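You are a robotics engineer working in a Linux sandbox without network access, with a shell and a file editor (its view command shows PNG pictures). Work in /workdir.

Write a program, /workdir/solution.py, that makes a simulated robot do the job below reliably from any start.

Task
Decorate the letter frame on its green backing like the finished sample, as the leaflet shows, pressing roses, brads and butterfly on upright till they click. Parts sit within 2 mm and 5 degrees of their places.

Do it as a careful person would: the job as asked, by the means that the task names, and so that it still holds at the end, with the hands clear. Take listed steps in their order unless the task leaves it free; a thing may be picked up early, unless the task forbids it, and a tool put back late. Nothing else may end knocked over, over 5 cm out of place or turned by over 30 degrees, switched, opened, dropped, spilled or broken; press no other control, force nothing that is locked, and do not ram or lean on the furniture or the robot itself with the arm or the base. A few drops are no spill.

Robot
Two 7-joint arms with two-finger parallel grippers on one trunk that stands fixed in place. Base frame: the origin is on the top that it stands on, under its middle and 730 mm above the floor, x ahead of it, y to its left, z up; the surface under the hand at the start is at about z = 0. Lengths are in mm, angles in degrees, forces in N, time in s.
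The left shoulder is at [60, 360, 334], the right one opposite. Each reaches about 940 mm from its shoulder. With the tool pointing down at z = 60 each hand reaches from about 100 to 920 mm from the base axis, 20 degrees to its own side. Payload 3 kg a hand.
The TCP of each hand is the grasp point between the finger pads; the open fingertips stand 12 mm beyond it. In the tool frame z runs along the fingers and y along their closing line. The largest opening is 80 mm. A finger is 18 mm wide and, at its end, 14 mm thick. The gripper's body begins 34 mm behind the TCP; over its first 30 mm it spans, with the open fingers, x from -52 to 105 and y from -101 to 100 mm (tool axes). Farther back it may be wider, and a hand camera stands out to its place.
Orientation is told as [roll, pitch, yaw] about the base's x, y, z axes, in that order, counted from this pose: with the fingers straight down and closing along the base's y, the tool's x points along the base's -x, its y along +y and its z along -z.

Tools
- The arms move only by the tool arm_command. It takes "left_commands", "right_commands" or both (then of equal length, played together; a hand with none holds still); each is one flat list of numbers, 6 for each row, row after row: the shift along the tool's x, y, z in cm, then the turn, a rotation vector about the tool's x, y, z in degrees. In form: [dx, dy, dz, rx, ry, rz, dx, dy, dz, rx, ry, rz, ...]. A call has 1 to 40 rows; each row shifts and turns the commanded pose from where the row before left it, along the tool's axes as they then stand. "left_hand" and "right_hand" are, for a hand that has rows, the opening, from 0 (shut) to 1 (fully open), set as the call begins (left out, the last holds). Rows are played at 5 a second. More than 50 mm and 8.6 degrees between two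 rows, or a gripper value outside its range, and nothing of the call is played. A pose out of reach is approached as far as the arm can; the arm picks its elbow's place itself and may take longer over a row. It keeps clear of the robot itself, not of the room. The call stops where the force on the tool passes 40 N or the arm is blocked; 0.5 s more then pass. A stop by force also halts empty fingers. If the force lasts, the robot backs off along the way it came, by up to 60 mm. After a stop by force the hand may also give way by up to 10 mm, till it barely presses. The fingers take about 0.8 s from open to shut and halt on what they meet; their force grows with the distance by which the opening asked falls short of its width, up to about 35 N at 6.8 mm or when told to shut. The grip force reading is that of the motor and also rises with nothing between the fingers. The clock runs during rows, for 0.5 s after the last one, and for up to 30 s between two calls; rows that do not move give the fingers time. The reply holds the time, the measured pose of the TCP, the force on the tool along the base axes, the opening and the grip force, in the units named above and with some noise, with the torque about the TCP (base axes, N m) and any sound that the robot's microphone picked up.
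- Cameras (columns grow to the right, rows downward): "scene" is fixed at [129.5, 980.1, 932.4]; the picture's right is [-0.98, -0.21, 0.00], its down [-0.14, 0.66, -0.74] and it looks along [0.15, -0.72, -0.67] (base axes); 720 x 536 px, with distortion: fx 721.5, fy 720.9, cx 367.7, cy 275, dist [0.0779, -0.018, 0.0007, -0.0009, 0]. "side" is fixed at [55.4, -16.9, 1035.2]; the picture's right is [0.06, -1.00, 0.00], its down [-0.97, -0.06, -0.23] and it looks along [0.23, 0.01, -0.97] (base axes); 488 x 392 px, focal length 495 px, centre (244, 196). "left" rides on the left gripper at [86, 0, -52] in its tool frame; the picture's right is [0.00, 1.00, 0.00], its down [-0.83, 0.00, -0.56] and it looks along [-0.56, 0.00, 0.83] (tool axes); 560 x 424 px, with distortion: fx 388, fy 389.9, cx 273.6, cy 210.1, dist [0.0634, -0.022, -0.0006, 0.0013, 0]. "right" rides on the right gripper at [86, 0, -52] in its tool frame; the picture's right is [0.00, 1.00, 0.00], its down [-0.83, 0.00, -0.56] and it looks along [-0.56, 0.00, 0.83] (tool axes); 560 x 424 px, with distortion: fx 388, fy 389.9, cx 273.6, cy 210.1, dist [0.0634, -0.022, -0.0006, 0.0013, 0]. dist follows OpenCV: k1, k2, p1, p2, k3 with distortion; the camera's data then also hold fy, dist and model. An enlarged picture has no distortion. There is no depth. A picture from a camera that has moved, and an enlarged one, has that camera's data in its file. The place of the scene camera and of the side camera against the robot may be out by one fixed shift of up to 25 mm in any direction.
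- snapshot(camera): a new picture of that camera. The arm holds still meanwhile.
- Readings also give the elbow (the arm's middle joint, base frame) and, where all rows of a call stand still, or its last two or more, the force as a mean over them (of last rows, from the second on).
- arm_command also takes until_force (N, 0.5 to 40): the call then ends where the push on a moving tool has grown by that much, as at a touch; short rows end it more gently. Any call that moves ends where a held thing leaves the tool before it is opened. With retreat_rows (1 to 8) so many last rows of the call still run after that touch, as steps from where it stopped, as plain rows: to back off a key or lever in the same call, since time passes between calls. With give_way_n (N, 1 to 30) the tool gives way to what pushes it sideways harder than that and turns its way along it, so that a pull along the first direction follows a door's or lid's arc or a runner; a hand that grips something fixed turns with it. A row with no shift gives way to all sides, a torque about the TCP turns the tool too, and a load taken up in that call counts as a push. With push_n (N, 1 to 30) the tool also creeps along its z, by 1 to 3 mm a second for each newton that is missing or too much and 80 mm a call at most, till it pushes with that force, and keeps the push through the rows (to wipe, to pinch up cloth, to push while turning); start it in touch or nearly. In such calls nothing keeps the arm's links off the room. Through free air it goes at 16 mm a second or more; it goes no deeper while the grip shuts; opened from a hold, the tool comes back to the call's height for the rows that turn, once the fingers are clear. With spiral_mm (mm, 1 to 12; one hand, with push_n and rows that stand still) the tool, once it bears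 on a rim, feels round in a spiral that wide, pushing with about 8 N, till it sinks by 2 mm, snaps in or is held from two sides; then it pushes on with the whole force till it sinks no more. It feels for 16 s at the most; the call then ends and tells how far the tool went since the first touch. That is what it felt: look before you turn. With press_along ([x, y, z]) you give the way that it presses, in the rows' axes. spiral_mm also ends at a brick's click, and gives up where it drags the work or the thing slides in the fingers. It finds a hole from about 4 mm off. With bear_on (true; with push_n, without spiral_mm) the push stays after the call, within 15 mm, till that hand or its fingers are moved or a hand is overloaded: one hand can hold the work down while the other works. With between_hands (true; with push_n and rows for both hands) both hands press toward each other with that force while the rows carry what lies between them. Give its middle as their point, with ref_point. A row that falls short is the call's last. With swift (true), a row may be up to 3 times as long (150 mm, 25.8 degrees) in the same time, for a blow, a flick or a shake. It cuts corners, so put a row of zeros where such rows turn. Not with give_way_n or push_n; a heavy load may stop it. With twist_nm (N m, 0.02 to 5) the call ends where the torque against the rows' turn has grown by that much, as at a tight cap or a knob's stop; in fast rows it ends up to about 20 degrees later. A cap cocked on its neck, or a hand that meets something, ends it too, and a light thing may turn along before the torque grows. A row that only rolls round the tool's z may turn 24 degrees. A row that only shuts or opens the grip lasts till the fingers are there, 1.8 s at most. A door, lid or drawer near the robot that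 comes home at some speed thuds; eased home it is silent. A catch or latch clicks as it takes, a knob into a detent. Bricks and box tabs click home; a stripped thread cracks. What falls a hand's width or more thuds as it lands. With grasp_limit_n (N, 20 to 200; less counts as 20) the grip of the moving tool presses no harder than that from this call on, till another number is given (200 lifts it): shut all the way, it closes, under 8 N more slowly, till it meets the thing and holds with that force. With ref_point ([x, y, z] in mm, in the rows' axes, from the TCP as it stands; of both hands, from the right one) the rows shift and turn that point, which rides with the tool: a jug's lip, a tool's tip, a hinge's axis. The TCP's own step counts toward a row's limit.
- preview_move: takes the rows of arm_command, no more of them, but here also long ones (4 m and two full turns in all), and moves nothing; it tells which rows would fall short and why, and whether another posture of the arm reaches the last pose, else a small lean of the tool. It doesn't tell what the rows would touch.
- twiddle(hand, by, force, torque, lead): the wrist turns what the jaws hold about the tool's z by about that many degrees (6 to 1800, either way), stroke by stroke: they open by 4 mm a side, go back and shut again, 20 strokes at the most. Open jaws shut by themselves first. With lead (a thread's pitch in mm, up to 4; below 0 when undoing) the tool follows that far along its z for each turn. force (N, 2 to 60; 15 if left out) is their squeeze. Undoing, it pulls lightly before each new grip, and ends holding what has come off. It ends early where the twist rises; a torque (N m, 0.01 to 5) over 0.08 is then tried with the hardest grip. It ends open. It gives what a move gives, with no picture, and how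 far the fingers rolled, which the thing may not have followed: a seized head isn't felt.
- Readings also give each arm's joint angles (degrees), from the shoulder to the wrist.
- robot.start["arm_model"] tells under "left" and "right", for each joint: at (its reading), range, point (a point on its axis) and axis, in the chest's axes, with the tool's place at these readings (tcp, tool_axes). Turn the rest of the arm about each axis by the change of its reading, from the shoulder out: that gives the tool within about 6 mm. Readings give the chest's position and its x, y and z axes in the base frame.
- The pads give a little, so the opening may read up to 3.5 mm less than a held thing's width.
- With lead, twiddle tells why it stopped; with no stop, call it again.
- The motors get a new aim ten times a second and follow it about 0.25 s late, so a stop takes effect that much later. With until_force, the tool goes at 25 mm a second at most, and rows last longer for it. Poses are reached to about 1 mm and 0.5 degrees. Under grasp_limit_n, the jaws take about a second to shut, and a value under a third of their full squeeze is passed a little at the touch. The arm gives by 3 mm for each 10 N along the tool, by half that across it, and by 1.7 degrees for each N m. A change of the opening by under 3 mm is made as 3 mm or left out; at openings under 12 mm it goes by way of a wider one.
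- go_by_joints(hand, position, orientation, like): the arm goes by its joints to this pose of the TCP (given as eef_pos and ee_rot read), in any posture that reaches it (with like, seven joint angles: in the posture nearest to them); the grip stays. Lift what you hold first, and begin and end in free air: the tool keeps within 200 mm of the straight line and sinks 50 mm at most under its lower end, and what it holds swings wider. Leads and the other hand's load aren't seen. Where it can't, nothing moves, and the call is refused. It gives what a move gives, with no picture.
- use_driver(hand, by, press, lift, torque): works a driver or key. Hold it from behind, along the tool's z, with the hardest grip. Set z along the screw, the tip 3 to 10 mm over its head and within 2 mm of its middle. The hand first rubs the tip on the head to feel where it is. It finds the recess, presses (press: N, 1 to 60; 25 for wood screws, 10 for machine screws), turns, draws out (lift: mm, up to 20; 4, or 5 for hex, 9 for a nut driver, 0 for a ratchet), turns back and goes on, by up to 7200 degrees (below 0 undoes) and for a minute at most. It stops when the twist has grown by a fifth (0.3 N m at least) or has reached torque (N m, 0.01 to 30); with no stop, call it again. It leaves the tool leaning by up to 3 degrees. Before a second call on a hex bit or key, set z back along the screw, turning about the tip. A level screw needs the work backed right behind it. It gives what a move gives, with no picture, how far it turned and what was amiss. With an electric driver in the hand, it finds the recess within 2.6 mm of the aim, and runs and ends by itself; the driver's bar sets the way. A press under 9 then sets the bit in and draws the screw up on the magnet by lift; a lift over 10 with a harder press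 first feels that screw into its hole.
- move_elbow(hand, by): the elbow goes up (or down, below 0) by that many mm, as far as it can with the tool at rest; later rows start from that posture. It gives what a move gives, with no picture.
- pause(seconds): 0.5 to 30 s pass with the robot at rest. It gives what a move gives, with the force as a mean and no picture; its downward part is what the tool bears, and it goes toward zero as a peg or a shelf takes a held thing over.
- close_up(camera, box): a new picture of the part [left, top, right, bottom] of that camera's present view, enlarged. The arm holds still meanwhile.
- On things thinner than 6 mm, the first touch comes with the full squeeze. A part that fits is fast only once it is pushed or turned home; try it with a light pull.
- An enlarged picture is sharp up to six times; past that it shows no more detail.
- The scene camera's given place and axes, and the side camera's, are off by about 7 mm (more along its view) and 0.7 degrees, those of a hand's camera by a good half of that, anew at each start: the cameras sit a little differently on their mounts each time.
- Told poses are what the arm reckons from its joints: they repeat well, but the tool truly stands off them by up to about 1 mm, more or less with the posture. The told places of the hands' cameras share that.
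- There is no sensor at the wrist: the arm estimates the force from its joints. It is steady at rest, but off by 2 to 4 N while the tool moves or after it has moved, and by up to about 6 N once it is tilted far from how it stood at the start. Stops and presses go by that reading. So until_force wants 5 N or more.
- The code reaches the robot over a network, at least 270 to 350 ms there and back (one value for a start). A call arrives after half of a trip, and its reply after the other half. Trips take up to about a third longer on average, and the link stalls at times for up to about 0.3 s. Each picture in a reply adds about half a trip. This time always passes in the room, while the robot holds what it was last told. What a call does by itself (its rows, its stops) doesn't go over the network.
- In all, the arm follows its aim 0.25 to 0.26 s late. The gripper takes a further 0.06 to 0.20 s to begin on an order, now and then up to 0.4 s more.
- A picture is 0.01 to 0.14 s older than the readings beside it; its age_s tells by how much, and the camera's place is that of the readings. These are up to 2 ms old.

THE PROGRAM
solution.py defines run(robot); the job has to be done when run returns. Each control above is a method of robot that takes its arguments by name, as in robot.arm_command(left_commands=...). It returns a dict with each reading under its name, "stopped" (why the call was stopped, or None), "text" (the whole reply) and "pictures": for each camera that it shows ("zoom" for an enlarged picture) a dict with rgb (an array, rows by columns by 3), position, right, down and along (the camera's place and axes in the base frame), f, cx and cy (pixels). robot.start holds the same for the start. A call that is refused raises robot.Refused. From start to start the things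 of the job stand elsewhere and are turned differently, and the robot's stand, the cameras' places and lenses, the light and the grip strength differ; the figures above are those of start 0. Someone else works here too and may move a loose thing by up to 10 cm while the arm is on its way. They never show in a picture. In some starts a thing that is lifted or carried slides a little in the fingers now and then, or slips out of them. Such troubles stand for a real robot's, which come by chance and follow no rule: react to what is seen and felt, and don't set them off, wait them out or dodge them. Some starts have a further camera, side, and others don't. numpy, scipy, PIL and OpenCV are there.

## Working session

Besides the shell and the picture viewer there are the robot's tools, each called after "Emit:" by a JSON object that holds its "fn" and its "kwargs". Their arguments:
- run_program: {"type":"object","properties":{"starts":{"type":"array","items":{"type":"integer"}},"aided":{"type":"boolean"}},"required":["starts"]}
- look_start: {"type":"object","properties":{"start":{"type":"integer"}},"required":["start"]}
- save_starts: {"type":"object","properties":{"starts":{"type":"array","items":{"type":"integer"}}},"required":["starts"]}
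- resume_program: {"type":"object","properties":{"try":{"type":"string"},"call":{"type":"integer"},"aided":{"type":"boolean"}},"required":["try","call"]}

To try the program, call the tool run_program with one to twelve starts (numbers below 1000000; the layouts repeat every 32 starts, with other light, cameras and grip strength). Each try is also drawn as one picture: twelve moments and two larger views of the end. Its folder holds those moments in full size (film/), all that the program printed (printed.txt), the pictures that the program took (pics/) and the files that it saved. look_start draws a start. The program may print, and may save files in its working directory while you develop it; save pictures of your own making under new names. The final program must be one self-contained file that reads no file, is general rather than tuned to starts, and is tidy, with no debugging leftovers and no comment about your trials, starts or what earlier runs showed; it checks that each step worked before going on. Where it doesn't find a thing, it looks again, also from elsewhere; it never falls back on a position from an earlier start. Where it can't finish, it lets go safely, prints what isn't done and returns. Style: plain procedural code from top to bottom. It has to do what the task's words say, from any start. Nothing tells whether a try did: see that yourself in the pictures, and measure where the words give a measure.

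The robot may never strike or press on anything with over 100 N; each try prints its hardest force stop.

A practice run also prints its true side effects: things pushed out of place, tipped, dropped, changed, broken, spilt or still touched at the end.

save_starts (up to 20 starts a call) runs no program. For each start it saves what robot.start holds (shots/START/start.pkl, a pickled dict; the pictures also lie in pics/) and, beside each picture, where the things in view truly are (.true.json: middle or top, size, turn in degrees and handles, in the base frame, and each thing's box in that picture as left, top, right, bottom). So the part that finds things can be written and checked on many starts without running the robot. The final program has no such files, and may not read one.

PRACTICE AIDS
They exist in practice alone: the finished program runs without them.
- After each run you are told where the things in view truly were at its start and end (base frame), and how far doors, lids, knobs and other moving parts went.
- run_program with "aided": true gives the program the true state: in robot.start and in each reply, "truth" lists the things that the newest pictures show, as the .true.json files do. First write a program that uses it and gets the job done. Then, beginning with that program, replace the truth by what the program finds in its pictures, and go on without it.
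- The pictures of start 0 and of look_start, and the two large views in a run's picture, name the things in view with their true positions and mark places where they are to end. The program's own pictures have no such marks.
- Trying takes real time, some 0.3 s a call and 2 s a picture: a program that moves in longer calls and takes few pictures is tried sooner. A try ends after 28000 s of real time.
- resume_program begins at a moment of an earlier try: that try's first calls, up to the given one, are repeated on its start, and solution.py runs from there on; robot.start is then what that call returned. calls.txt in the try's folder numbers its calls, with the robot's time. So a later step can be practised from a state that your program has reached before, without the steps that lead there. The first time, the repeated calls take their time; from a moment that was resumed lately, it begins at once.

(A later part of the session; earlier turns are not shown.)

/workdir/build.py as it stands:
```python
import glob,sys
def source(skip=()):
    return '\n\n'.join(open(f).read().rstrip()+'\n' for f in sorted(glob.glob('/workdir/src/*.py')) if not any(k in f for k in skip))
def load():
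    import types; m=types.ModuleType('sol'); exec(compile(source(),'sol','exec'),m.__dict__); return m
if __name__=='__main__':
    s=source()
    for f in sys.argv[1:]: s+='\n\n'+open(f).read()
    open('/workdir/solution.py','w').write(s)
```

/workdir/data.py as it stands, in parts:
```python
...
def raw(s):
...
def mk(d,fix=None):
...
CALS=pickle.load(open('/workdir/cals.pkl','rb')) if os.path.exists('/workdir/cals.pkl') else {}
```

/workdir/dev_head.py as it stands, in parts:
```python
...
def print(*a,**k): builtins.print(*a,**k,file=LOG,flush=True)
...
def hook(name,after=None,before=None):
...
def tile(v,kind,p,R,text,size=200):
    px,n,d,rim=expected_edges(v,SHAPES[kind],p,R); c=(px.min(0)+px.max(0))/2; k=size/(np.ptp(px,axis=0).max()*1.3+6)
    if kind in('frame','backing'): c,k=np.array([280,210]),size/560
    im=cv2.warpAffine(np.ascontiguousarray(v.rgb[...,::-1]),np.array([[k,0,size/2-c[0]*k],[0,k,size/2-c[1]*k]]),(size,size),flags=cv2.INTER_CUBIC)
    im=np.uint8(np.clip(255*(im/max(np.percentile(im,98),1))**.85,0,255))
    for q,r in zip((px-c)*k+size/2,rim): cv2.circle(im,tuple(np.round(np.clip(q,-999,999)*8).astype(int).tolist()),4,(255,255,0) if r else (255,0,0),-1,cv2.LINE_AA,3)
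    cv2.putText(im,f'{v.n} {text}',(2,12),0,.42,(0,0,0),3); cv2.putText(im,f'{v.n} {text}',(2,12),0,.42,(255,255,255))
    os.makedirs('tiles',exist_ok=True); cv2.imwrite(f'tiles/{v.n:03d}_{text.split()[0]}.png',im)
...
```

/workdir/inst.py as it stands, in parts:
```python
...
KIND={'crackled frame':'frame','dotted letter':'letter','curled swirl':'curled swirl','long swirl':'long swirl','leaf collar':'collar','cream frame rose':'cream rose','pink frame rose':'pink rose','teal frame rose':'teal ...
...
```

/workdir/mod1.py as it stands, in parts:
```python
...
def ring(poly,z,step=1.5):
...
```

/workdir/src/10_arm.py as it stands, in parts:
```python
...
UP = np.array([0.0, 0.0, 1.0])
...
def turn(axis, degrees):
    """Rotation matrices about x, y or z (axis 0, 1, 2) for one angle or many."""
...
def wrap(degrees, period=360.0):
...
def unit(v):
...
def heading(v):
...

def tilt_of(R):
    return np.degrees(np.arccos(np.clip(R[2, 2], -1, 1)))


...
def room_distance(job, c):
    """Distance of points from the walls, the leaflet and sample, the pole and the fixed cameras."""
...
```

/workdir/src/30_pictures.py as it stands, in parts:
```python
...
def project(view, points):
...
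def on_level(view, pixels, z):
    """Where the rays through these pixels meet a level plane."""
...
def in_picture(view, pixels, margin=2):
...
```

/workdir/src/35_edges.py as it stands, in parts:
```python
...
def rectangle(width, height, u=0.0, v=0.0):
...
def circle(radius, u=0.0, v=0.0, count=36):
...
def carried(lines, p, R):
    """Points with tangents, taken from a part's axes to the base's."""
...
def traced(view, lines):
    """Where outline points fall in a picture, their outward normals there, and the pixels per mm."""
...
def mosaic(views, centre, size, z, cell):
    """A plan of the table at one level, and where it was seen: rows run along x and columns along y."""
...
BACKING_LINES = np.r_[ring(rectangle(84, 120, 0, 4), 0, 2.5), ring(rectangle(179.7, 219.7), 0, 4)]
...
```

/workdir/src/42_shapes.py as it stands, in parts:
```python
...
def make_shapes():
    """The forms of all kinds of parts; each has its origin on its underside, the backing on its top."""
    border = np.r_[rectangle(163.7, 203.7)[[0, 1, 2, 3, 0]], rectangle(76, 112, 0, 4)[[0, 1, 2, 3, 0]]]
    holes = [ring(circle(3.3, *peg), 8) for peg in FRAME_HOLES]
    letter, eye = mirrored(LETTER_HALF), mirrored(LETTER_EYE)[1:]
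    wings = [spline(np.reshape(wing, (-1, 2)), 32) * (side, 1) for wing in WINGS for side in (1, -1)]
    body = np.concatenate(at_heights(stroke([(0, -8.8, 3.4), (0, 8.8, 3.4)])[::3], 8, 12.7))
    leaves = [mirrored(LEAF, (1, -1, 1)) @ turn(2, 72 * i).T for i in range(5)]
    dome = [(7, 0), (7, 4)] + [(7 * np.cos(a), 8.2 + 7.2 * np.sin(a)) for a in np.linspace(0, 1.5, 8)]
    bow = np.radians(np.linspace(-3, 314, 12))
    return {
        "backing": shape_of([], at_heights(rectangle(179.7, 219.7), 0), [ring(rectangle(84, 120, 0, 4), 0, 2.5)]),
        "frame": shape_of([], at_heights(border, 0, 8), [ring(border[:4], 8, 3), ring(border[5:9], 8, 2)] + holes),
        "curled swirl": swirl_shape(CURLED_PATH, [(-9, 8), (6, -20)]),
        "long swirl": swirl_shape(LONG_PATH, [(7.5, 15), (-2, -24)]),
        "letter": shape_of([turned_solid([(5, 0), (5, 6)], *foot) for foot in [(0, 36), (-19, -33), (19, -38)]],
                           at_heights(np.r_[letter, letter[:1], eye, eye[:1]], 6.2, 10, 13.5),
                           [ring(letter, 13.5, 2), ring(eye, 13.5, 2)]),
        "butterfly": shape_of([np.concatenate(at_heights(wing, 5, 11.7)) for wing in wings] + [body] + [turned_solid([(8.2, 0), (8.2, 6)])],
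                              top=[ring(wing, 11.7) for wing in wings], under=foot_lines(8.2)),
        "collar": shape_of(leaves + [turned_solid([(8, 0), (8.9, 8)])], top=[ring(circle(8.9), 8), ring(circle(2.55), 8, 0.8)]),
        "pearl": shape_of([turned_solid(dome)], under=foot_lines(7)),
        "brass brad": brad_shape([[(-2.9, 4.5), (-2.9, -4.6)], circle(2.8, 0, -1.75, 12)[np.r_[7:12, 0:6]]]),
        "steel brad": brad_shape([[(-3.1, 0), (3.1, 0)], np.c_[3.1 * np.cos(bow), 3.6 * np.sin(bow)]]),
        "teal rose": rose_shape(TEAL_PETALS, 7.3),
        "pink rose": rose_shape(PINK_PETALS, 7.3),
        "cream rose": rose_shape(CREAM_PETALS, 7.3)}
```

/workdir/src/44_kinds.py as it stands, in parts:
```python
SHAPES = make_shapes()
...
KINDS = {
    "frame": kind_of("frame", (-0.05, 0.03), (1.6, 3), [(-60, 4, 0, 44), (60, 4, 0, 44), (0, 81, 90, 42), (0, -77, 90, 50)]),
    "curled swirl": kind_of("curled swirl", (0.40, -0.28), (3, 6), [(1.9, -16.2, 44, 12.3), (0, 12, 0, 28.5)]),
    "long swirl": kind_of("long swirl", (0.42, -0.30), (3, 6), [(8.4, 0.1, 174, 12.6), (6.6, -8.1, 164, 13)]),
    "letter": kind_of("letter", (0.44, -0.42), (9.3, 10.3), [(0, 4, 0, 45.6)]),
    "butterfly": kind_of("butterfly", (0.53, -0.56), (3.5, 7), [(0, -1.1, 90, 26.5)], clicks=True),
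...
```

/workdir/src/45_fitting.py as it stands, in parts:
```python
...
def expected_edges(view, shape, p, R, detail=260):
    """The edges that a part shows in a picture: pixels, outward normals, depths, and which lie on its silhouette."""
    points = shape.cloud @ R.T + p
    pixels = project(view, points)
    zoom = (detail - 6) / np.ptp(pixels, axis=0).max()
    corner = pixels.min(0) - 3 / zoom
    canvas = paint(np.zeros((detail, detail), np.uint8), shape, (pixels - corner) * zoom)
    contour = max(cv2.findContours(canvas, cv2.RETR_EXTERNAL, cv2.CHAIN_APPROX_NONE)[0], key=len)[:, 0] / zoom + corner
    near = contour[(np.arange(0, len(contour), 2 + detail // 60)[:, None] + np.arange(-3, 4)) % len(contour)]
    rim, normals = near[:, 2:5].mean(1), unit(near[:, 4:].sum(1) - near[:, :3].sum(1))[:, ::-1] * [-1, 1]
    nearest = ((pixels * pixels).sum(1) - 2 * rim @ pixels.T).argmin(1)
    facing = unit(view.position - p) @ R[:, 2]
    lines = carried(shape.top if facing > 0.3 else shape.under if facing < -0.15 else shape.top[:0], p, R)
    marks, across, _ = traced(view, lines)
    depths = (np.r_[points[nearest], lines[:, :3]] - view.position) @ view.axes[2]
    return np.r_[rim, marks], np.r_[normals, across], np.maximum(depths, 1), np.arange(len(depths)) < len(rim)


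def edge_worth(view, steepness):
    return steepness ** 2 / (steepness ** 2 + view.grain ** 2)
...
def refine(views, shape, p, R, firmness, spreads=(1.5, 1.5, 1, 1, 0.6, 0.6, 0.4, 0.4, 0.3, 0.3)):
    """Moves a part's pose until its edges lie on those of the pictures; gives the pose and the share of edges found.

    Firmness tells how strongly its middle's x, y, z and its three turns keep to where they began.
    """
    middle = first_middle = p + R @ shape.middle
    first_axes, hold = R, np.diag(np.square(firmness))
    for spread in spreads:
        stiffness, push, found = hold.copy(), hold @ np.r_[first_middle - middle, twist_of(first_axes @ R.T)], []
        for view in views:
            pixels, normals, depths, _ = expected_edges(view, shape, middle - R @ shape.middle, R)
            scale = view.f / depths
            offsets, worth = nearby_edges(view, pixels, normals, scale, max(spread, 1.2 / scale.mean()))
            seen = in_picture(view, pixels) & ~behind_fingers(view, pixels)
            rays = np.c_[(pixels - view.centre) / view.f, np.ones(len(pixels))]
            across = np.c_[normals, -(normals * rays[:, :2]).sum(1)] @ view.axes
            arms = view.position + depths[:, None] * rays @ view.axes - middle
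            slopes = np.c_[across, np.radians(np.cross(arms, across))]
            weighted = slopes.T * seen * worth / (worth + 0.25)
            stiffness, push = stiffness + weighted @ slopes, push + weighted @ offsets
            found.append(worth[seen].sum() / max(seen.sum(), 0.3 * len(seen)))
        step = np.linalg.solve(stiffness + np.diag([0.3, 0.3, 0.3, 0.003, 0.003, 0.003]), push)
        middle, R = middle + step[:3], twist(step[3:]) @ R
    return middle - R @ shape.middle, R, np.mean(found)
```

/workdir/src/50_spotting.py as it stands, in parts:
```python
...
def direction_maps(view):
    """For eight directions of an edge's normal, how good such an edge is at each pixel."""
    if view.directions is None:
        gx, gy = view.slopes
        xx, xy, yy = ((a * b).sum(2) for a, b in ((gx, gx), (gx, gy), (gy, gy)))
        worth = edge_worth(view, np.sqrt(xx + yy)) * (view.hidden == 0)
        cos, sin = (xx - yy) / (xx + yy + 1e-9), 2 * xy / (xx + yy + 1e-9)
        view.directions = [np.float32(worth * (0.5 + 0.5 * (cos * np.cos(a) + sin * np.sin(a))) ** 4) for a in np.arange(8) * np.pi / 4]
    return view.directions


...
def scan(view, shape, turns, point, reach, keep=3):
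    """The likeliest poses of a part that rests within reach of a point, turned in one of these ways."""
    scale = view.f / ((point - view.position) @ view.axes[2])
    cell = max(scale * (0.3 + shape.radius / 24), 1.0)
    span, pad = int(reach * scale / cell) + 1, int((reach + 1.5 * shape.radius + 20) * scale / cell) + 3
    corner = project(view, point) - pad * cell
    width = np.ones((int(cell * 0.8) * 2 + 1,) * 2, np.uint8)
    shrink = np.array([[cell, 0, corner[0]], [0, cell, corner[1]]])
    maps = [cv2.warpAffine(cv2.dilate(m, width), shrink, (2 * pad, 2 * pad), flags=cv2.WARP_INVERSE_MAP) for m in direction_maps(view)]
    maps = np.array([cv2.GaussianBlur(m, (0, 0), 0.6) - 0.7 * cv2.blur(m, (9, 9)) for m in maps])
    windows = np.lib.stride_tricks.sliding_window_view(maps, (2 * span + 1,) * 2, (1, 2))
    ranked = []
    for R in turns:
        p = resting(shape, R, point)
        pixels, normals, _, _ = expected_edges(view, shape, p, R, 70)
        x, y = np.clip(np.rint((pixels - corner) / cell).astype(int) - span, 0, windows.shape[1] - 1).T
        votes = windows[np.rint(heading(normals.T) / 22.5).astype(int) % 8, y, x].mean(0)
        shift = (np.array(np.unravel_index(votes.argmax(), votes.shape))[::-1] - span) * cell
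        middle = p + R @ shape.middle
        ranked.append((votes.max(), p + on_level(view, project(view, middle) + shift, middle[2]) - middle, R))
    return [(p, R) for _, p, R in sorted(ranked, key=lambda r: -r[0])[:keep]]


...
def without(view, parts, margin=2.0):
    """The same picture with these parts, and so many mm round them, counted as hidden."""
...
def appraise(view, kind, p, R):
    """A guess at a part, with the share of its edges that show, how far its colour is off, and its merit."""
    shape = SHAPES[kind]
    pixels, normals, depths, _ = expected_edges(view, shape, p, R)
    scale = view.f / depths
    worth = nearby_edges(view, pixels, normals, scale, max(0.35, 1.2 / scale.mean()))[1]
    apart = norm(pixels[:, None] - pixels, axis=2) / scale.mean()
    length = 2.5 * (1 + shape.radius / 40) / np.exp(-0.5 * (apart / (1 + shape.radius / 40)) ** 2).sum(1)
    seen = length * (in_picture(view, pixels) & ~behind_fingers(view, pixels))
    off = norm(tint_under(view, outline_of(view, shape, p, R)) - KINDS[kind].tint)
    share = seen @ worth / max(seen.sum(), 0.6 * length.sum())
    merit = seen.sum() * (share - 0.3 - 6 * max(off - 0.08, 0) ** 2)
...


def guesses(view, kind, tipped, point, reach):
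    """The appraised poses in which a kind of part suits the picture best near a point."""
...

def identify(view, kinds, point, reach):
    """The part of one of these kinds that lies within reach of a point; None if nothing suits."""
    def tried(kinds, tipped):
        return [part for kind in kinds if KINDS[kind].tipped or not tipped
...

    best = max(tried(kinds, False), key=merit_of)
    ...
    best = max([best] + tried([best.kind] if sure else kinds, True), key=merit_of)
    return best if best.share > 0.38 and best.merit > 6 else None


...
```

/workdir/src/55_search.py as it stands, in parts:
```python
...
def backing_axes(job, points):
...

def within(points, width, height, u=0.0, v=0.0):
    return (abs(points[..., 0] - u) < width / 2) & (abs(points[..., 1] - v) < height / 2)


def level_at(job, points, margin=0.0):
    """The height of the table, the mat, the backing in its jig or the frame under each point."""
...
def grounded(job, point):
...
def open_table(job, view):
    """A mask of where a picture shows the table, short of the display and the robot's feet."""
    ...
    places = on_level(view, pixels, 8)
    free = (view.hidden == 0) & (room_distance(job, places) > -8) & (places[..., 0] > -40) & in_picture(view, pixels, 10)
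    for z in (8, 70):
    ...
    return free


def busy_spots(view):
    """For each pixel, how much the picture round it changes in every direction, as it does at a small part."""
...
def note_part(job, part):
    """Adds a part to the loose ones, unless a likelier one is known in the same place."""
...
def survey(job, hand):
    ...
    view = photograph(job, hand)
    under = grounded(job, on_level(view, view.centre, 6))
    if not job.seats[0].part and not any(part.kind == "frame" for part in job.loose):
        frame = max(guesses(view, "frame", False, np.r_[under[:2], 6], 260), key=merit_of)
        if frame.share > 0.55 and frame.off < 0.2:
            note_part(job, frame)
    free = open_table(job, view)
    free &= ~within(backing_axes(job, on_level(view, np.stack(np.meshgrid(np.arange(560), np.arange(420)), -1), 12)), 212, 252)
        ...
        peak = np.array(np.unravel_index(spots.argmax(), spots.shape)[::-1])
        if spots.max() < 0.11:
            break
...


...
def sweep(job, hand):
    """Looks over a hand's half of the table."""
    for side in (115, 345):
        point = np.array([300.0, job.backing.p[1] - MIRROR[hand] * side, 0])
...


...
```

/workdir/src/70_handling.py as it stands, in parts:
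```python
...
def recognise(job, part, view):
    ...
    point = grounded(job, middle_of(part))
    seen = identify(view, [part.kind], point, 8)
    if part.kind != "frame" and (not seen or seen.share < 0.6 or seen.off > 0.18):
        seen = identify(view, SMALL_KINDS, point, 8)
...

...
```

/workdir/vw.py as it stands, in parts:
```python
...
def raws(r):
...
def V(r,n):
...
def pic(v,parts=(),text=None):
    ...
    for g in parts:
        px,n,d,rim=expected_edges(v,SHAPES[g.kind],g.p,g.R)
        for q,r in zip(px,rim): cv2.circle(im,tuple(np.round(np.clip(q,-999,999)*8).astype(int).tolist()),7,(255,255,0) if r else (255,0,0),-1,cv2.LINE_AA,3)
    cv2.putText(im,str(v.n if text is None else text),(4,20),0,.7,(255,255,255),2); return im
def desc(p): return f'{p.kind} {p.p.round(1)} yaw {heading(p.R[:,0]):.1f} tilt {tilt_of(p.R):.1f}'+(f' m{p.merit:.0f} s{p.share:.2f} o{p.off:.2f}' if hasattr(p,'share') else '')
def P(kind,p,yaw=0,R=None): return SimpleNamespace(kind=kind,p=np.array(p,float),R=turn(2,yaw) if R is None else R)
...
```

View /workdir/v/a.png

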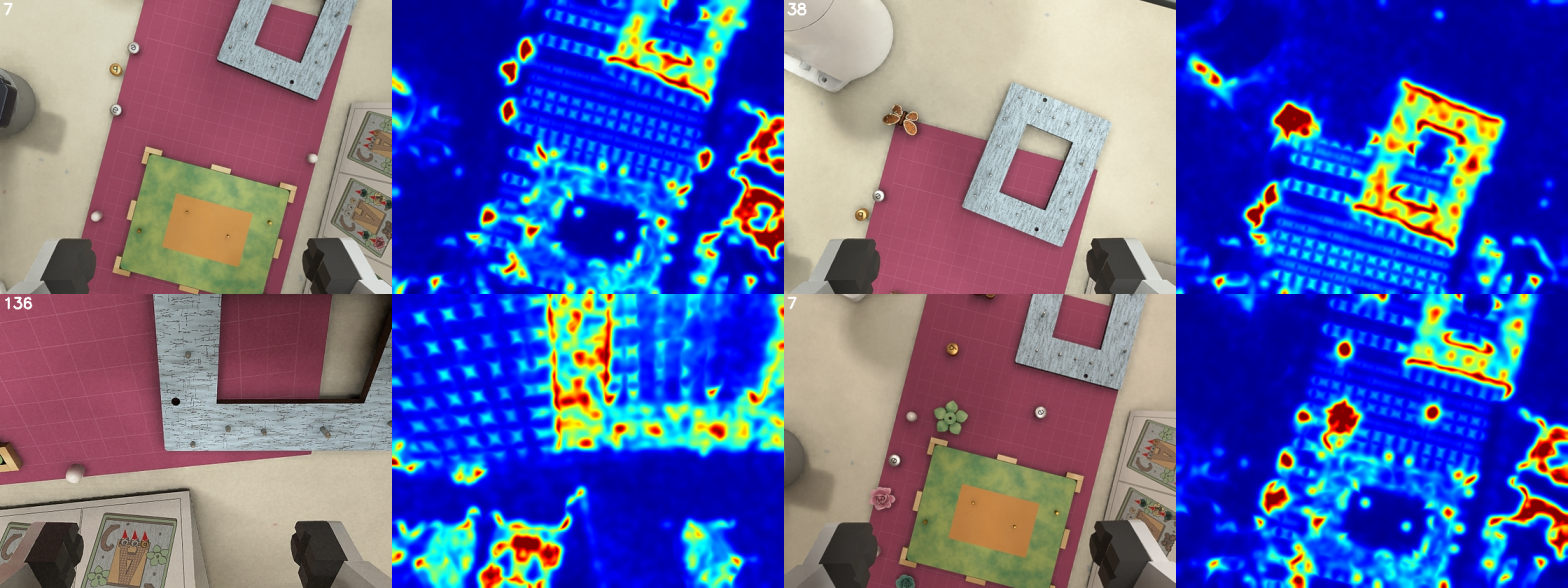

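```bash
cd /workdir; python3 - <<'E'
def sub(f,a,b,n=1):
    s=open(f).read(); assert a in s,(f,a); open(f,'w').write(s.replace(a,b,n))
sub('src/55_search.py','''    gx, gy = view.slopes
    size = (gx * gx + gy * gy).sum(2) + (2 * view.grain) ** 2
''','''    tones = cv2.GaussianBlur(np.log(cv2.medianBlur(view.rgb, 5).astype(np.float32) + 20), (0, 0), 0.9)
    gx, gy = (cv2.Sobel(tones, -1, dx, 1 - dx, scale=1 / 8) for dx in (1, 0))
    size = (gx * gx + gy * gy).sum(2) + 0.03 ** 2
''')
sub('src/45_fitting.py','''    points = shape.cloud @ R.T + p
    pixels = project(view, points)
''','''    facing = unit(view.position - p) @ R[:, 2]
    lines = carried(shape.top if facing > 0.3 else shape.under if facing < -0.15 else shape.top[:0], p, R)
    if shape.radius > 100:
        marks, across, scale = traced(view, carried(shape.top, p, R))
        return marks, across, view.f / scale
    points = shape.cloud @ R.T + p
    pixels = project(view, points)
''')
sub('src/45_fitting.py','''argmin(1)
    facing = unit(view.position - p) @ R[:, 2]
    lines = carried(shape.top if facing > 0.3 else shape.under if facing < -0.15 else shape.top[:0], p, R)
''','''argmin(1)
''')
sub('src/45_fitting.py',', np.maximum(depths, 1), np.arange(len(depths)) < len(rim)',', np.maximum(depths, 1)')
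sub('src/45_fitting.py','pixels, outward normals, depths, and which lie on its silhouette.','pixels, normals and depths. A large board shows only its top\'s lines.')
sub('src/45_fitting.py','pixels, normals, depths, _ =','pixels, normals, depths =')
sub('src/45_fitting.py','max(seen.sum(), 0.3 * len(seen))','max(seen.sum(), min(0.3 * len(seen), 60))')
sub('src/50_spotting.py','pixels, normals, depths, _ =','pixels, normals, depths =')
sub('src/50_spotting.py','pixels, normals, _, _ =','pixels, normals, _ =')
sub('src/50_spotting.py','max(seen.sum(), 0.6 * length.sum())','max(seen.sum(), min(0.6 * length.sum(), 250))')
sub('src/42_shapes.py','[ring(rectangle(84, 120, 0, 4), 0, 2.5)]),','[BACKING_LINES]),')
sub('src/55_search.py','guesses(view, "frame", False','guesses(without(view, [job.backing], 12), "frame", False')
sub('src/55_search.py','(115, 345)','(345, 115)')
for f in ('dev_head.py','vw.py','inst.py'):
    s=open(f).read(); s=s.replace('px,n,d,rim=expected_edges(v,','px,n,d=expected_edges(v,').replace('zip((px-c)*k+size/2,rim)','zip((px-c)*k+size/2,d)').replace('zip(px,rim)','zip(px,d)'); open(f,'w').write(s)
E
cat > t9.py <<'E'
from vw import *
import json
from inst import KIND
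from scipy.ndimage import maximum_filter
YB=json.load(open('yb.json'))
import data
def test(v,s,tag):
    job=SimpleNamespace(backing=SimpleNamespace(kind='backing',p=np.array([350.,YB[s%32],14]),R=turn(2,-90)),fixed_cameras=[],seats=[SimpleNamespace(part=None)])
    T=[t for t in json.load(open(f'shots/{s%32}/pics/000_scene.true.json'))['things'] if t['name'] in KIND]
    fr=[t for t in T if 'frame'==KIND[t['name']]][0]; F=P('frame',np.r_[fr['centre'][:2],6],fr['yaw'])
    free=open_table(job,v)&(without(v,[F],9).hidden==0)
    free&=~within(backing_axes(job,on_level(v,np.stack(np.meshgrid(np.arange(560),np.arange(420)),-1),12)),212,252)
    b=busy_spots(v)*free; tr=[]
    for t in T:
        if t is fr: continue
        q=project(v,np.array(t['centre'],float)); r=int(max(t['size'])*.6+6); m=cv2.circle(np.zeros((420,560),np.uint8),q.astype(int).tolist(),r,1,-1)>0
        if in_picture(v,q,20) and free[int(q[1]),int(q[0])]: tr.append((round(float(b[m].max()),2),KIND[t['name']]))
        b[m]=0
    pk=np.argwhere((b==maximum_filter(b,15))&(b>.08)); fl=sorted([(round(float(b[y,x]),2),backing_axes(job,on_level(v,np.array([x,y]),8))[:2].round().astype(int).tolist()) for y,x in pk],reverse=True)
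    g=max(guesses(without(v,[job.backing],12),'frame',False,np.r_[on_level(v,v.centre,6)[:2],6],260),key=merit_of)
    print(tag,'true',sorted(tr)[:1],'false',fl[:3],len(fl),'| frame vis',in_picture(v,project(v,SHAPES['frame'].top[:,:3]@F.R.T+F.p)).mean().round(2),'err',norm(g.p-F.p).round(),round(wrap(heading(g.R[:,0])-fr['yaw'])),f's{g.share:.2f} o{g.off:.2f} m{g.merit:.0f}')
for r,s in(('013_start38',38),('013_start42',42)):
    for n in [n for n,d in raws(r).items() if d['f']<420 and d['tool'][0][2]>300][1:7]:
        if n>6: test(V(r,n),s,f'{s}/{n}')
for s in (34,39,56):
    for i,d in enumerate([d for d in data.raw(s)['views'] if d['tag']=='survey']): test(data.mk(d,data.CALS[s]),s,f'{s}/s{i}')
v=V('013_start38',136); print([desc(g) for g in guesses(v,'frame',False,np.array([394,239,6.]),100)])
E
python3 t9.py
```

```text
38/7 true [(0.35, 'steel brad')] false [(0.38, [-149, 132]), (0.28, [-187, -184]), (0.23, [-221, -174])] 25 | frame vis 0.6 err 145.0 -83 s0.41 o0.38 m-500
38/38 true [(0.39, 'brass brad')] false [(0.31, [-216, -185]), (0.23, [-187, -184]), (0.21, [-253, -174])] 16 | frame vis 1.0 err 1.0 0 s0.93 o0.02 m696
38/74 true [(0.32, 'long swirl')] false [(0.23, [65, 181]), (0.18, [354, 134]), (0.17, [190, -377])] 20 | frame vis 0.0 err 598.0 -172 s0.36 o0.44 m-802
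38/105 true [(0.3, 'long swirl')] false [(0.34, [326, -344]), (0.29, [427, 175]), (0.27, [355, -22])] 23 | frame vis 0.0 err 604.0 -173 s0.51 o0.71 m-2306
38/137 true [] false [(0.39, [-144, 130]), (0.26, [-370, 70]), (0.25, [-356, 74])] 17 | frame vis 1.0 err 0.0 0 s0.93 o0.03 m702
38/169 true [(0.4, 'butterfly')] false [(0.39, [-143, 130]), (0.23, [-241, 174]), (0.18, [-284, -186])] 15 | frame vis 1.0 err 1.0 0 s0.92 o0.02 m690
42/7 true [(0.4, 'collar')] false [(0.38, [-122, -154]), (0.25, [-131, 183]), (0.24, [-357, 85])] 24 | frame vis 0.57 err 182.0 90 s0.42 o0.62 m-1819
42/38 true [(0.38, 'collar')] false [(0.29, [-123, -153]), (0.2, [-357, 84]), (0.19, [-355, -35])] 18 | frame vis 1.0 err 1.0 -1 s0.91 o0.03 m682
42/74 true [(0.33, 'letter')] false [(0.41, [-127, -161]), (0.27, [108, 183]), (0.26, [-48, -182])] 34 | frame vis 0.0 err 617.0 91 s0.35 o0.50 m-1092
42/105 true [(0.34, 'curled swirl')] false [(0.31, [106, -117]), (0.27, [439, 171]), (0.23, [427, 175])] 24 | frame vis 0.0 err 634.0 -90 s0.49 o0.75 m-2756
42/137 true [(0.42, 'steel brad')] false [(0.26, [-211, 169]), (0.22, [-355, 84]), (0.21, [-371, 84])] 20 | frame vis 1.0 err 1.0 0 s0.93 o0.03 m705
42/162 true [(0.38, 'collar')] false [(0.42, [-120, -157]), (0.28, [-148, 181]), (0.28, [-150, 141])] 19 | frame vis 1.0 err 1.0 -1 s0.92 o0.03 m690
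34/s0 true [(0.34, 'pearl')] false [(0.24, [-320, -182]), (0.22, [-358, -174]), (0.2, [-645, -318])] 18 | frame vis 0.46 err 145.0 -81 s0.36 o0.27 m-125
34/s1 true [(0.32, 'pearl')] false [(0.41, [-131, -141]), (0.27, [-106, 109]), (0.23, [-289, -182])] 21 | frame vis 1.0 err 1.0 0 s0.95 o0.03 m716
34/s2 true [(0.38, 'collar')] false [(0.4, [-134, -141]), (0.28, [-113, 182]), (0.26, [-167, -174])] 21 | frame vis 0.8 err 1.0 0 s0.96 o0.02 m581
34/s3 true [(0.36, 'collar')] false [(0.4, [-136, -140]), (0.37, [138, 179]), (0.31, [-117, 182])] 23 | frame vis 0.42 err 60.0 96 s0.49 o0.49 m-597
34/s4 true [(0.31, 'long swirl')] false [(0.41, [136, 183]), (0.28, [359, -45]), (0.27, [182, 180])] 20 | frame vis 0.0 err 536.0 99 s0.42 o0.49 m-998
34/s5 true [(0.34, 'curled swirl')] false [(0.29, [219, 165]), (0.28, [428, 175]), (0.28, [196, -179])] 18 | frame vis 0.0 err 550.0 -83 s0.50 o0.76 m-2870
39/s0 true [(0.42, 'steel brad')] false [(0.39, [-250, -137]), (0.22, [-365, -9]), (0.21, [-242, 178])] 22 | frame vis 1.0 err 2.0 0 s0.93 o0.03 m704
39/s1 true [(0.4, 'steel brad')] false [(0.39, [-251, -135]), (0.28, [35, -174]), (0.22, [-79, -128])] 20 | frame vis 0.28 err 223.0 -147 s0.37 o0.46 m-832
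39/s2 true [(0.32, 'letter')] false [(0.32, [82, 182]), (0.29, [33, -175]), (0.26, [93, -174])] 28 | frame vis 0.0 err 601.0 -55 s0.41 o0.59 m-1485
39/s3 true [(0.32, 'letter')] false [(0.35, [32, -175]), (0.29, [83, 182]), (0.27, [153, 178])] 30 | frame vis 0.0 err 633.0 -56 s0.43 o0.72 m-2551
39/s4 true [(0.27, 'long swirl')] false [(0.27, [426, 174]), (0.27, [214, -201]), (0.26, [439, 170])] 21 | frame vis 0.0 err 645.0 124 s0.45 o0.77 m-2919
39/s5 true [(0.34, 'long swirl')] false [(0.32, [440, 168]), (0.28, [438, 182]), (0.27, [282, -158])] 20 | frame vis 0.0 err 691.0 -56 s0.40 o0.42 m-663
56/s0 true [(0.4, 'butterfly')] false [(0.21, [-367, 26]), (0.2, [-370, -101]), (0.18, [-357, 135])] 28 | frame vis 1.0 err 1.0 0 s0.92 o0.01 m691
56/s1 true [(0.39, 'steel brad')] false [(0.4, [-52, -142]), (0.28, [-363, -99]), (0.27, [-362, 28])] 27 | frame vis 0.64 err 129.0 160 s0.42 o0.54 m-1244
56/s2 true [(0.31, 'steel brad')] false [(0.39, [120, 180]), (0.38, [-55, -140]), (0.32, [-132, 182])] 32 | frame vis 0.0 err 348.0 163 s0.54 o0.19 m136
56/s3 true [(0.31, 'steel brad')] false [(0.4, [123, 183]), (0.38, [-56, -138]), (0.3, [-28, 181])] 20 | frame vis 0.0 err 576.0 71 s0.45 o0.75 m-2874
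56/s4 true [(0.35, 'letter')] false [(0.34, [146, -174]), (0.3, [185, 179]), (0.26, [423, 176])] 18 | frame vis 0.0 err 653.0 -110 s0.45 o0.66 m-2122
56/s5 true [(0.35, 'curled swirl')] false [(0.33, [440, 169]), (0.27, [443, -296]), (0.23, [425, 175])] 18 | frame vis 0.0 err 700.0 -110 s0.41 o0.42 m-629
['frame [477.6 117.4   5.8] yaw -5.6 tilt 3.5 m-597 s0.24 o0.38', 'frame [488.9 115.    4.9] yaw -9.9 tilt 4.2 m-505 s0.21 o0.35', 'frame [477.8 119.2   6.6] yaw 172.2 tilt 3.9 m-575 s0.24 o0.37']
```

```bash
cd /workdir; python3 - <<'E'
def sub(f,a,b,n=1):
    s=open(f).read(); assert a in s,(f,a); open(f,'w').write(s.replace(a,b,n))
sub('src/50_spotting.py','''def identify(view, kinds, point, reach):
    """The part of one of these kinds that lies within reach of a point; None if nothing suits."""
''','''def spot_frame(view):
    """The frame, found by its grey-blue colour even where only some of it shows; None if it is not there."""
    places, [(tones, seen)] = mosaic([view], on_level(view, view.centre, 14)[:2], (900, 900), 14, 3)
    tones = cv2.blur(tones, (3, 3))
    likeness = seen * np.clip(2 - norm(tones[..., ::2] - tones[..., 1:2] - view.cast - KINDS["frame"].tint, axis=2) / 0.08, -1, 1)
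    cells = np.stack(np.meshgrid(*[np.arange(-150, 151, 3)] * 2, indexing="ij"), -1)
    matches = []
    for yaw in range(0, 180, 3):
        q = cells @ turn(2, yaw)[:2, :2]
        border = within(q, 164, 204) & ~within(q, 76, 112)
        match = cv2.filter2D(np.float32(likeness), -1, np.float32(1.3 * border - 0.3 * within(q, 194, 234)), borderType=0)
        matches.append((match.max(), yaw, places[np.unravel_index(match.argmax(), match.shape)] - 8 * UP))
    _, yaw, p = max(matches, key=lambda match: match[0])
    fits = [refine([view], SHAPES["frame"], p, turn(2, yaw + flip), [0, 0, 0.5, 0.5, 0.5, 0], (6, 5, 4, 3, 2, 1.5, 1, 1, 0.6, 0.4))
            for flip in (0, 180)]
    best = max((appraise(view, "frame", p, R) for p, R, _ in fits), key=merit_of)
    return best if best.share > 0.55 and best.merit > 80 else None


def identify(view, kinds, point, reach):
    """The part of one of these kinds that lies within reach of a point; None if nothing suits."""
''')
sub('src/55_search.py','''def within(points, width, height, u=0.0, v=0.0):
    return (abs(points[..., 0] - u) < width / 2) & (abs(points[..., 1] - v) < height / 2)


''','')
sub('src/10_arm.py','''def tilt_of(''','''def within(points, width, height, u=0.0, v=0.0):
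    return (abs(points[..., 0] - u) < width / 2) & (abs(points[..., 1] - v) < height / 2)


def tilt_of(''')
sub('src/55_search.py','''    under = grounded(job, on_level(view, view.centre, 6))
    if not job.seats[0].part and not any(part.kind == "frame" for part in job.loose):
        frame = max(guesses(without(view, [job.backing], 12), "frame", False, np.r_[under[:2], 6], 260), key=merit_of)
        if frame.share > 0.55 and frame.off < 0.2:
            note_part(job, frame)
''','''    frame = None if job.seats[0].part else spot_frame(view)
    if frame:
        note_part(job, frame)
''')
sub('src/55_search.py','(room_distance(job, places) > -8)','(room_distance(job, places) > 2)')
sub('src/55_search.py','spots.max() < 0.11','spots.max() < 0.2')
sub('src/55_search.py','+ 20), (0, 0), 0.9)','+ 20), (0, 0), 1.4)')
sub('src/55_search.py','0.03 ** 2','0.025 ** 2')
sub('src/70_handling.py','''    seen = identify(view, [part.kind], point, 8)
''','''    seen = spot_frame(view) if part.kind == "frame" else identify(view, [part.kind], point, 8)
''')
s=open('t9.py').read()
s=s.replace("g=max(guesses(without(v,[job.backing],12),'frame',False,np.r_[on_level(v,v.centre,6)[:2],6],260),key=merit_of)","g=spot_frame(v)")
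s=s.replace(",'err',norm(g.p-F.p).round(),round(wrap(heading(g.R[:,0])-fr['yaw'])),f's{g.share:.2f} o{g.off:.2f} m{g.merit:.0f}')",",g and f\"{norm(g.p-F.p):.0f} {wrap(heading(g.R[:,0])-fr['yaw']):.0f} s{g.share:.2f} o{g.off:.2f} m{g.merit:.0f}\")").replace("fl[:3],len(fl)","fl[:2],sum(f[0]>.2 for f in fl)").replace("[1:7]","[1:5]")
s=s.replace("print([desc(g) for g in guesses(v,'frame',False,np.array([394,239,6.]),100)])","print(desc(spot_frame(v)))"); open('t9.py','w').write(s)
E
python3 t9.py
```

```text
38/7 true [(0.37, 'steel brad')] false [(0.41, [-148, 131]), (0.3, [-187, -184])] 5 | frame vis 0.6 2 -0 s0.96 o0.01 m437
38/38 true [(0.41, 'brass brad')] false [(0.33, [-216, -185]), (0.25, [-186, -187])] 4 | frame vis 1.0 1 -0 s0.93 o0.02 m697
38/74 true [(0.35, 'long swirl')] false [(0.21, [354, 134]), (0.21, [190, -377])] 2 | frame vis 0.0 None
38/105 true [(0.34, 'long swirl')] false [(0.36, [327, -345]), (0.28, [441, 169])] 9 | frame vis 0.0 None
42/7 true [(0.39, 'pink rose')] false [(0.4, [-122, -153]), (0.25, [-226, 132])] 5 | frame vis 0.57 2 -0 s0.92 o0.03 m391
42/38 true [(0.4, 'collar')] false [(0.29, [-123, -153]), (0.21, [-355, -35])] 5 | frame vis 1.0 1 -1 s0.91 o0.03 m684
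42/74 true [(0.36, 'letter')] false [(0.43, [-127, -161]), (0.3, [-48, -182])] 7 | frame vis 0.0 None
42/105 true [(0.38, 'long swirl')] false [(0.33, [106, -117]), (0.3, [439, 171])] 5 | frame vis 0.0 None
34/s0 true [(0.37, 'pearl')] false [(0.28, [-320, -182]), (0.24, [-358, -174])] 5 | frame vis 0.46 2 -0 s0.97 o0.03 m278
34/s1 true [(0.34, 'pearl')] false [(0.43, [-131, -141]), (0.31, [-106, 109])] 6 | frame vis 1.0 1 0 s0.94 o0.03 m716
34/s2 true [(0.38, 'steel brad')] false [(0.42, [-134, -141]), (0.29, [-289, -180])] 4 | frame vis 0.8 1 0 s0.96 o0.02 m581
34/s3 true [(0.38, 'collar')] false [(0.42, [-136, -139]), (0.33, [165, -183])] 5 | frame vis 0.42 1 0 s0.97 o0.04 m270
34/s4 true [(0.34, 'long swirl')] false [(0.28, [359, -45]), (0.24, [351, -122])] 5 | frame vis 0.0 None
34/s5 true [(0.37, 'long swirl')] false [(0.33, [218, 165]), (0.29, [439, 171])] 7 | frame vis 0.0 None
39/s0 true [(0.43, 'steel brad')] false [(0.41, [-251, -137]), (0.26, [-367, -8])] 3 | frame vis 1.0 2 0 s0.93 o0.03 m704
39/s1 true [(0.41, 'steel brad')] false [(0.41, [-251, -135]), (0.3, [35, -174])] 6 | frame vis 0.28 2 0 s0.98 o0.03 m214
39/s2 true [(0.35, 'letter')] false [(0.31, [33, -175]), (0.29, [-81, -128])] 5 | frame vis 0.0 None
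39/s3 true [(0.35, 'letter')] false [(0.38, [32, -175]), (0.3, [92, -173])] 6 | frame vis 0.0 None
39/s4 true [(0.29, 'long swirl')] false [(0.3, [438, 172]), (0.29, [214, -201])] 5 | frame vis 0.0 None
39/s5 true [(0.36, 'long swirl')] false [(0.36, [441, 167]), (0.29, [282, -158])] 4 | frame vis 0.0 None
56/s0 true [(0.43, 'butterfly')] false [(0.23, [-367, 26]), (0.22, [-370, -101])] 3 | frame vis 1.0 1 -0 s0.92 o0.01 m691
56/s1 true [(0.41, 'steel brad')] false [(0.42, [-52, -142]), (0.31, [-363, -99])] 8 | frame vis 0.64 1 -0 s0.92 o0.02 m443
56/s2 true [(0.33, 'pearl')] false [(0.41, [-55, -139]), (0.24, [149, -174])] 4 | frame vis 0.0 None
56/s3 true [(0.35, 'curled swirl')] false [(0.41, [-56, -137]), (0.31, [-133, 128])] 3 | frame vis 0.0 None
56/s4 true [(0.38, 'cream rose')] false [(0.35, [146, -174]), (0.24, [435, 171])] 2 | frame vis 0.0 None
56/s5 true [(0.41, 'curled swirl')] false [(0.36, [439, 170]), (0.3, [443, -296])] 2 | frame vis 0.0 None
frame [394.2 239.    6.5] yaw 172.9 tilt 0.2 m305 s0.93 o0.08
```

```bash
cd /workdir; sed -i 's/spots.max() < 0.2:/spots.max() < 0.24:/' src/55_search.py; sed -i 's/best.share > 0.38 and best.merit > 6 else/best.share > 0.42 and best.merit > 13 else/' src/50_spotting.py
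cat >> dev_head.py <<'E'
def a_recover(job):
    DEV.setbacks=getattr(DEV,'setbacks',0)+1
    if DEV.setbacks>DEV.most: raise KeyboardInterrupt('too many setbacks')
DEV.most=5
hook('recover',None,a_recover)
E
python3 build.py dev_head.py
```

```text
(no output)
```

Emit:
{"fn": "run_program", "kwargs": {"starts": [38,42]}}

```text
start 38: the program ran to its end; ended at 705 s after 470 calls; force stops 0; side effects: none; picture: runs/014_start38/film.png
truly, at the start (base frame, mm): crackled frame middle [395.0, 239.0, 17.0], turned 173.0 degrees; dotted letter middle [418.0, -270.0, 13.0], turned -98.0 degrees; curled swirl middle [391.0, -344.0, 11.0], turned 81.0 degrees; long swirl middle [428.0, -421.0, 11.0], turned -100.0 degrees; leaf collar middle [287.0, -263.0, 10.0], turned -60.0 degrees; leaf collar middle [225.0, -388.0, 10.0], turned -161.0 degrees; cream frame rose middle [354.0, -449.0, 16.0], turned -144.0 degrees; pink frame rose middle [284.0, -461.0, 16.0], turned -55.0 degrees; teal frame rose middle [218.0, -479.0, 9.0], turned -89.0 degrees; teal frame rose middle [159.0, -232.0, 11.0], turned 59.0 degrees; teal frame rose middle [222.0, -305.0, 15.0], turned -179.0 degrees; bronze butterfly middle [182.0, 253.0, 13.0], turned 172.0 degrees; brass letter brad middle [156.0, 95.0, 6.0], turned -171.0 degrees; steel letter brad middle [174.0, 35.0, 12.0], turned -7.0 degrees; steel letter brad middle [176.0, 132.0, 12.0], turned -143.0 degrees; pearl brad middle [186.0, -128.0, 14.0], turned 78.0 degrees
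truly, at the end (base frame, mm): crackled frame middle [349.0, -105.0, 25.0], turned -90.0 degrees; dotted letter middle [352.0, -105.0, 21.0], turned -90.0 degrees; curled swirl middle [419.0, -43.0, 27.0], turned -91.0 degrees; long swirl middle [288.0, -167.0, 27.0], turned -90.0 degrees; leaf collar middle [328.0, -66.0, 27.0], turned -7.0 degrees; leaf collar middle [387.0, -166.0, 26.0], turned -163.0 degrees; cream frame rose middle [354.0, -449.0, 16.0], turned -144.0 degrees; pink frame rose middle [284.0, -461.0, 16.0], turned -55.0 degrees; teal frame rose middle [218.0, -479.0, 9.0], turned -89.0 degrees; teal frame rose middle [159.0, -232.0, 11.0], turned 59.0 degrees; teal frame rose middle [222.0, -305.0, 15.0], turned -179.0 degrees; bronze butterfly middle [431.0, -105.0, 29.0], turned -90.0 degrees; brass letter brad middle [156.0, 95.0, 6.0], turned -171.0 degrees; steel letter brad middle [174.0, 35.0, 12.0], turned -7.0 degrees; steel letter brad middle [176.0, 132.0, 12.0], turned -143.0 degrees; pearl brad middle [186.0, -128.0, 14.0], turned 78.0 degrees
ne 1676, in run
    try: _run(robot)
         ~~~~^^^^^^^
  File "solution.py", line 1609, in run
    fill(job, seat)
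    ~~~~^^^^^^^^^^^
  File "solution.py", line 1637, in g
    r=f(*a,**k)
  File "solution.py", line 1599, in fill
    recover(job)
    ~~~~~~~^^^^^
  File "solution.py", line 1636, in g
    b=before(*a,**k) if before else None
      ~~~~~~^^^^^^^^
  File "solution.py", line 1680, in a_recover
    if DEV.setbacks>DEV.most: raise KeyboardInterrupt('too many setbacks')
                              ^^^^^^^^^^^^^^^^^^^^^^^^^^^^^^^^^^^^^^^^^^^^
KeyboardInterrupt: too many setbacks

start 42: the program ran to its end; ended at 246 s after 161 calls; force stops 0; side effects: lf frame is still touched; picture: runs/014_start42/film.png
truly, at the start (base frame, mm): crackled frame middle [408.0, 335.0, 17.0], turned 0.0 degrees; dotted letter middle [418.0, -170.0, 13.0], turned -98.0 degrees; curled swirl middle [461.0, -252.0, 11.0], turned 69.0 degrees; long swirl middle [377.0, -353.0, 9.0], turned -24.0 degrees; leaf collar middle [252.0, 130.0, 10.0], turned 96.0 degrees; leaf collar middle [195.0, -293.0, 10.0], turned 102.0 degrees; cream frame rose middle [161.0, -198.0, 12.0], turned -28.0 degrees; pink frame rose middle [183.0, -14.0, 16.0], turned 42.0 degrees; teal frame rose middle [250.0, -128.0, 15.0], turned -60.0 degrees; teal frame rose middle [172.0, -143.0, 15.0], turned -93.0 degrees; teal frame rose middle [383.0, -261.0, 15.0], turned 24.0 degrees; bronze butterfly middle [259.0, 339.0, 13.0], turned 72.0 degrees; brass letter brad middle [230.0, 229.0, 12.0], turned -121.0 degrees; steel letter brad middle [381.0, 170.0, 12.0], turned 132.0 degrees; steel letter brad middle [187.0, 46.0, 12.0], turned -105.0 degrees; pearl brad middle [192.0, -96.0, 14.0], turned -140.0 degrees
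truly, at the end (base frame, mm): crackled frame middle [350.0, -34.0, 155.0], turned -90.0 degrees; dotted letter middle [418.0, -170.0, 13.0], turned -98.0 degrees; curled swirl middle [461.0, -252.0, 11.0], turned 69.0 degrees; long swirl middle [377.0, -353.0, 9.0], turned -24.0 degrees; leaf collar middle [252.0, 130.0, 10.0], turned 96.0 degrees; leaf collar middle [195.0, -293.0, 10.0], turned 102.0 degrees; cream frame rose middle [161.0, -198.0, 12.0], turned -28.0 degrees; pink frame rose middle [183.0, -14.0, 16.0], turned 42.0 degrees; teal frame rose middle [250.0, -128.0, 15.0], turned -60.0 degrees; teal frame rose middle [172.0, -143.0, 15.0], turned -93.0 degrees; teal frame rose middle [383.0, -261.0, 15.0], turned 24.0 degrees; bronze butterfly middle [259.0, 339.0, 13.0], turned 72.0 degrees; brass letter brad middle [230.0, 229.0, 12.0], turned -121.0 degrees; steel letter brad middle [381.0, 169.0, 12.0], turned 132.0 degrees; steel letter brad middle [187.0, 46.0, 12.0], turned -105.0 degrees; pearl brad middle [192.0, -96.0, 14.0], turned -140.0 degrees
ne 1676, in run
    try: _run(robot)
         ~~~~^^^^^^^
  File "solution.py", line 1609, in run
    fill(job, seat)
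    ~~~~^^^^^^^^^^^
  File "solution.py", line 1637, in g
    r=f(*a,**k)
  File "solution.py", line 1599, in fill
    recover(job)
    ~~~~~~~^^^^^
  File "solution.py", line 1636, in g
    b=before(*a,**k) if before else None
      ~~~~~~^^^^^^^^
  File "solution.py", line 1680, in a_recover
    if DEV.setbacks>DEV.most: raise KeyboardInterrupt('too many setbacks')
                              ^^^^^^^^^^^^^^^^^^^^^^^^^^^^^^^^^^^^^^^^^^^^
KeyboardInterrupt: too many setbacks
```

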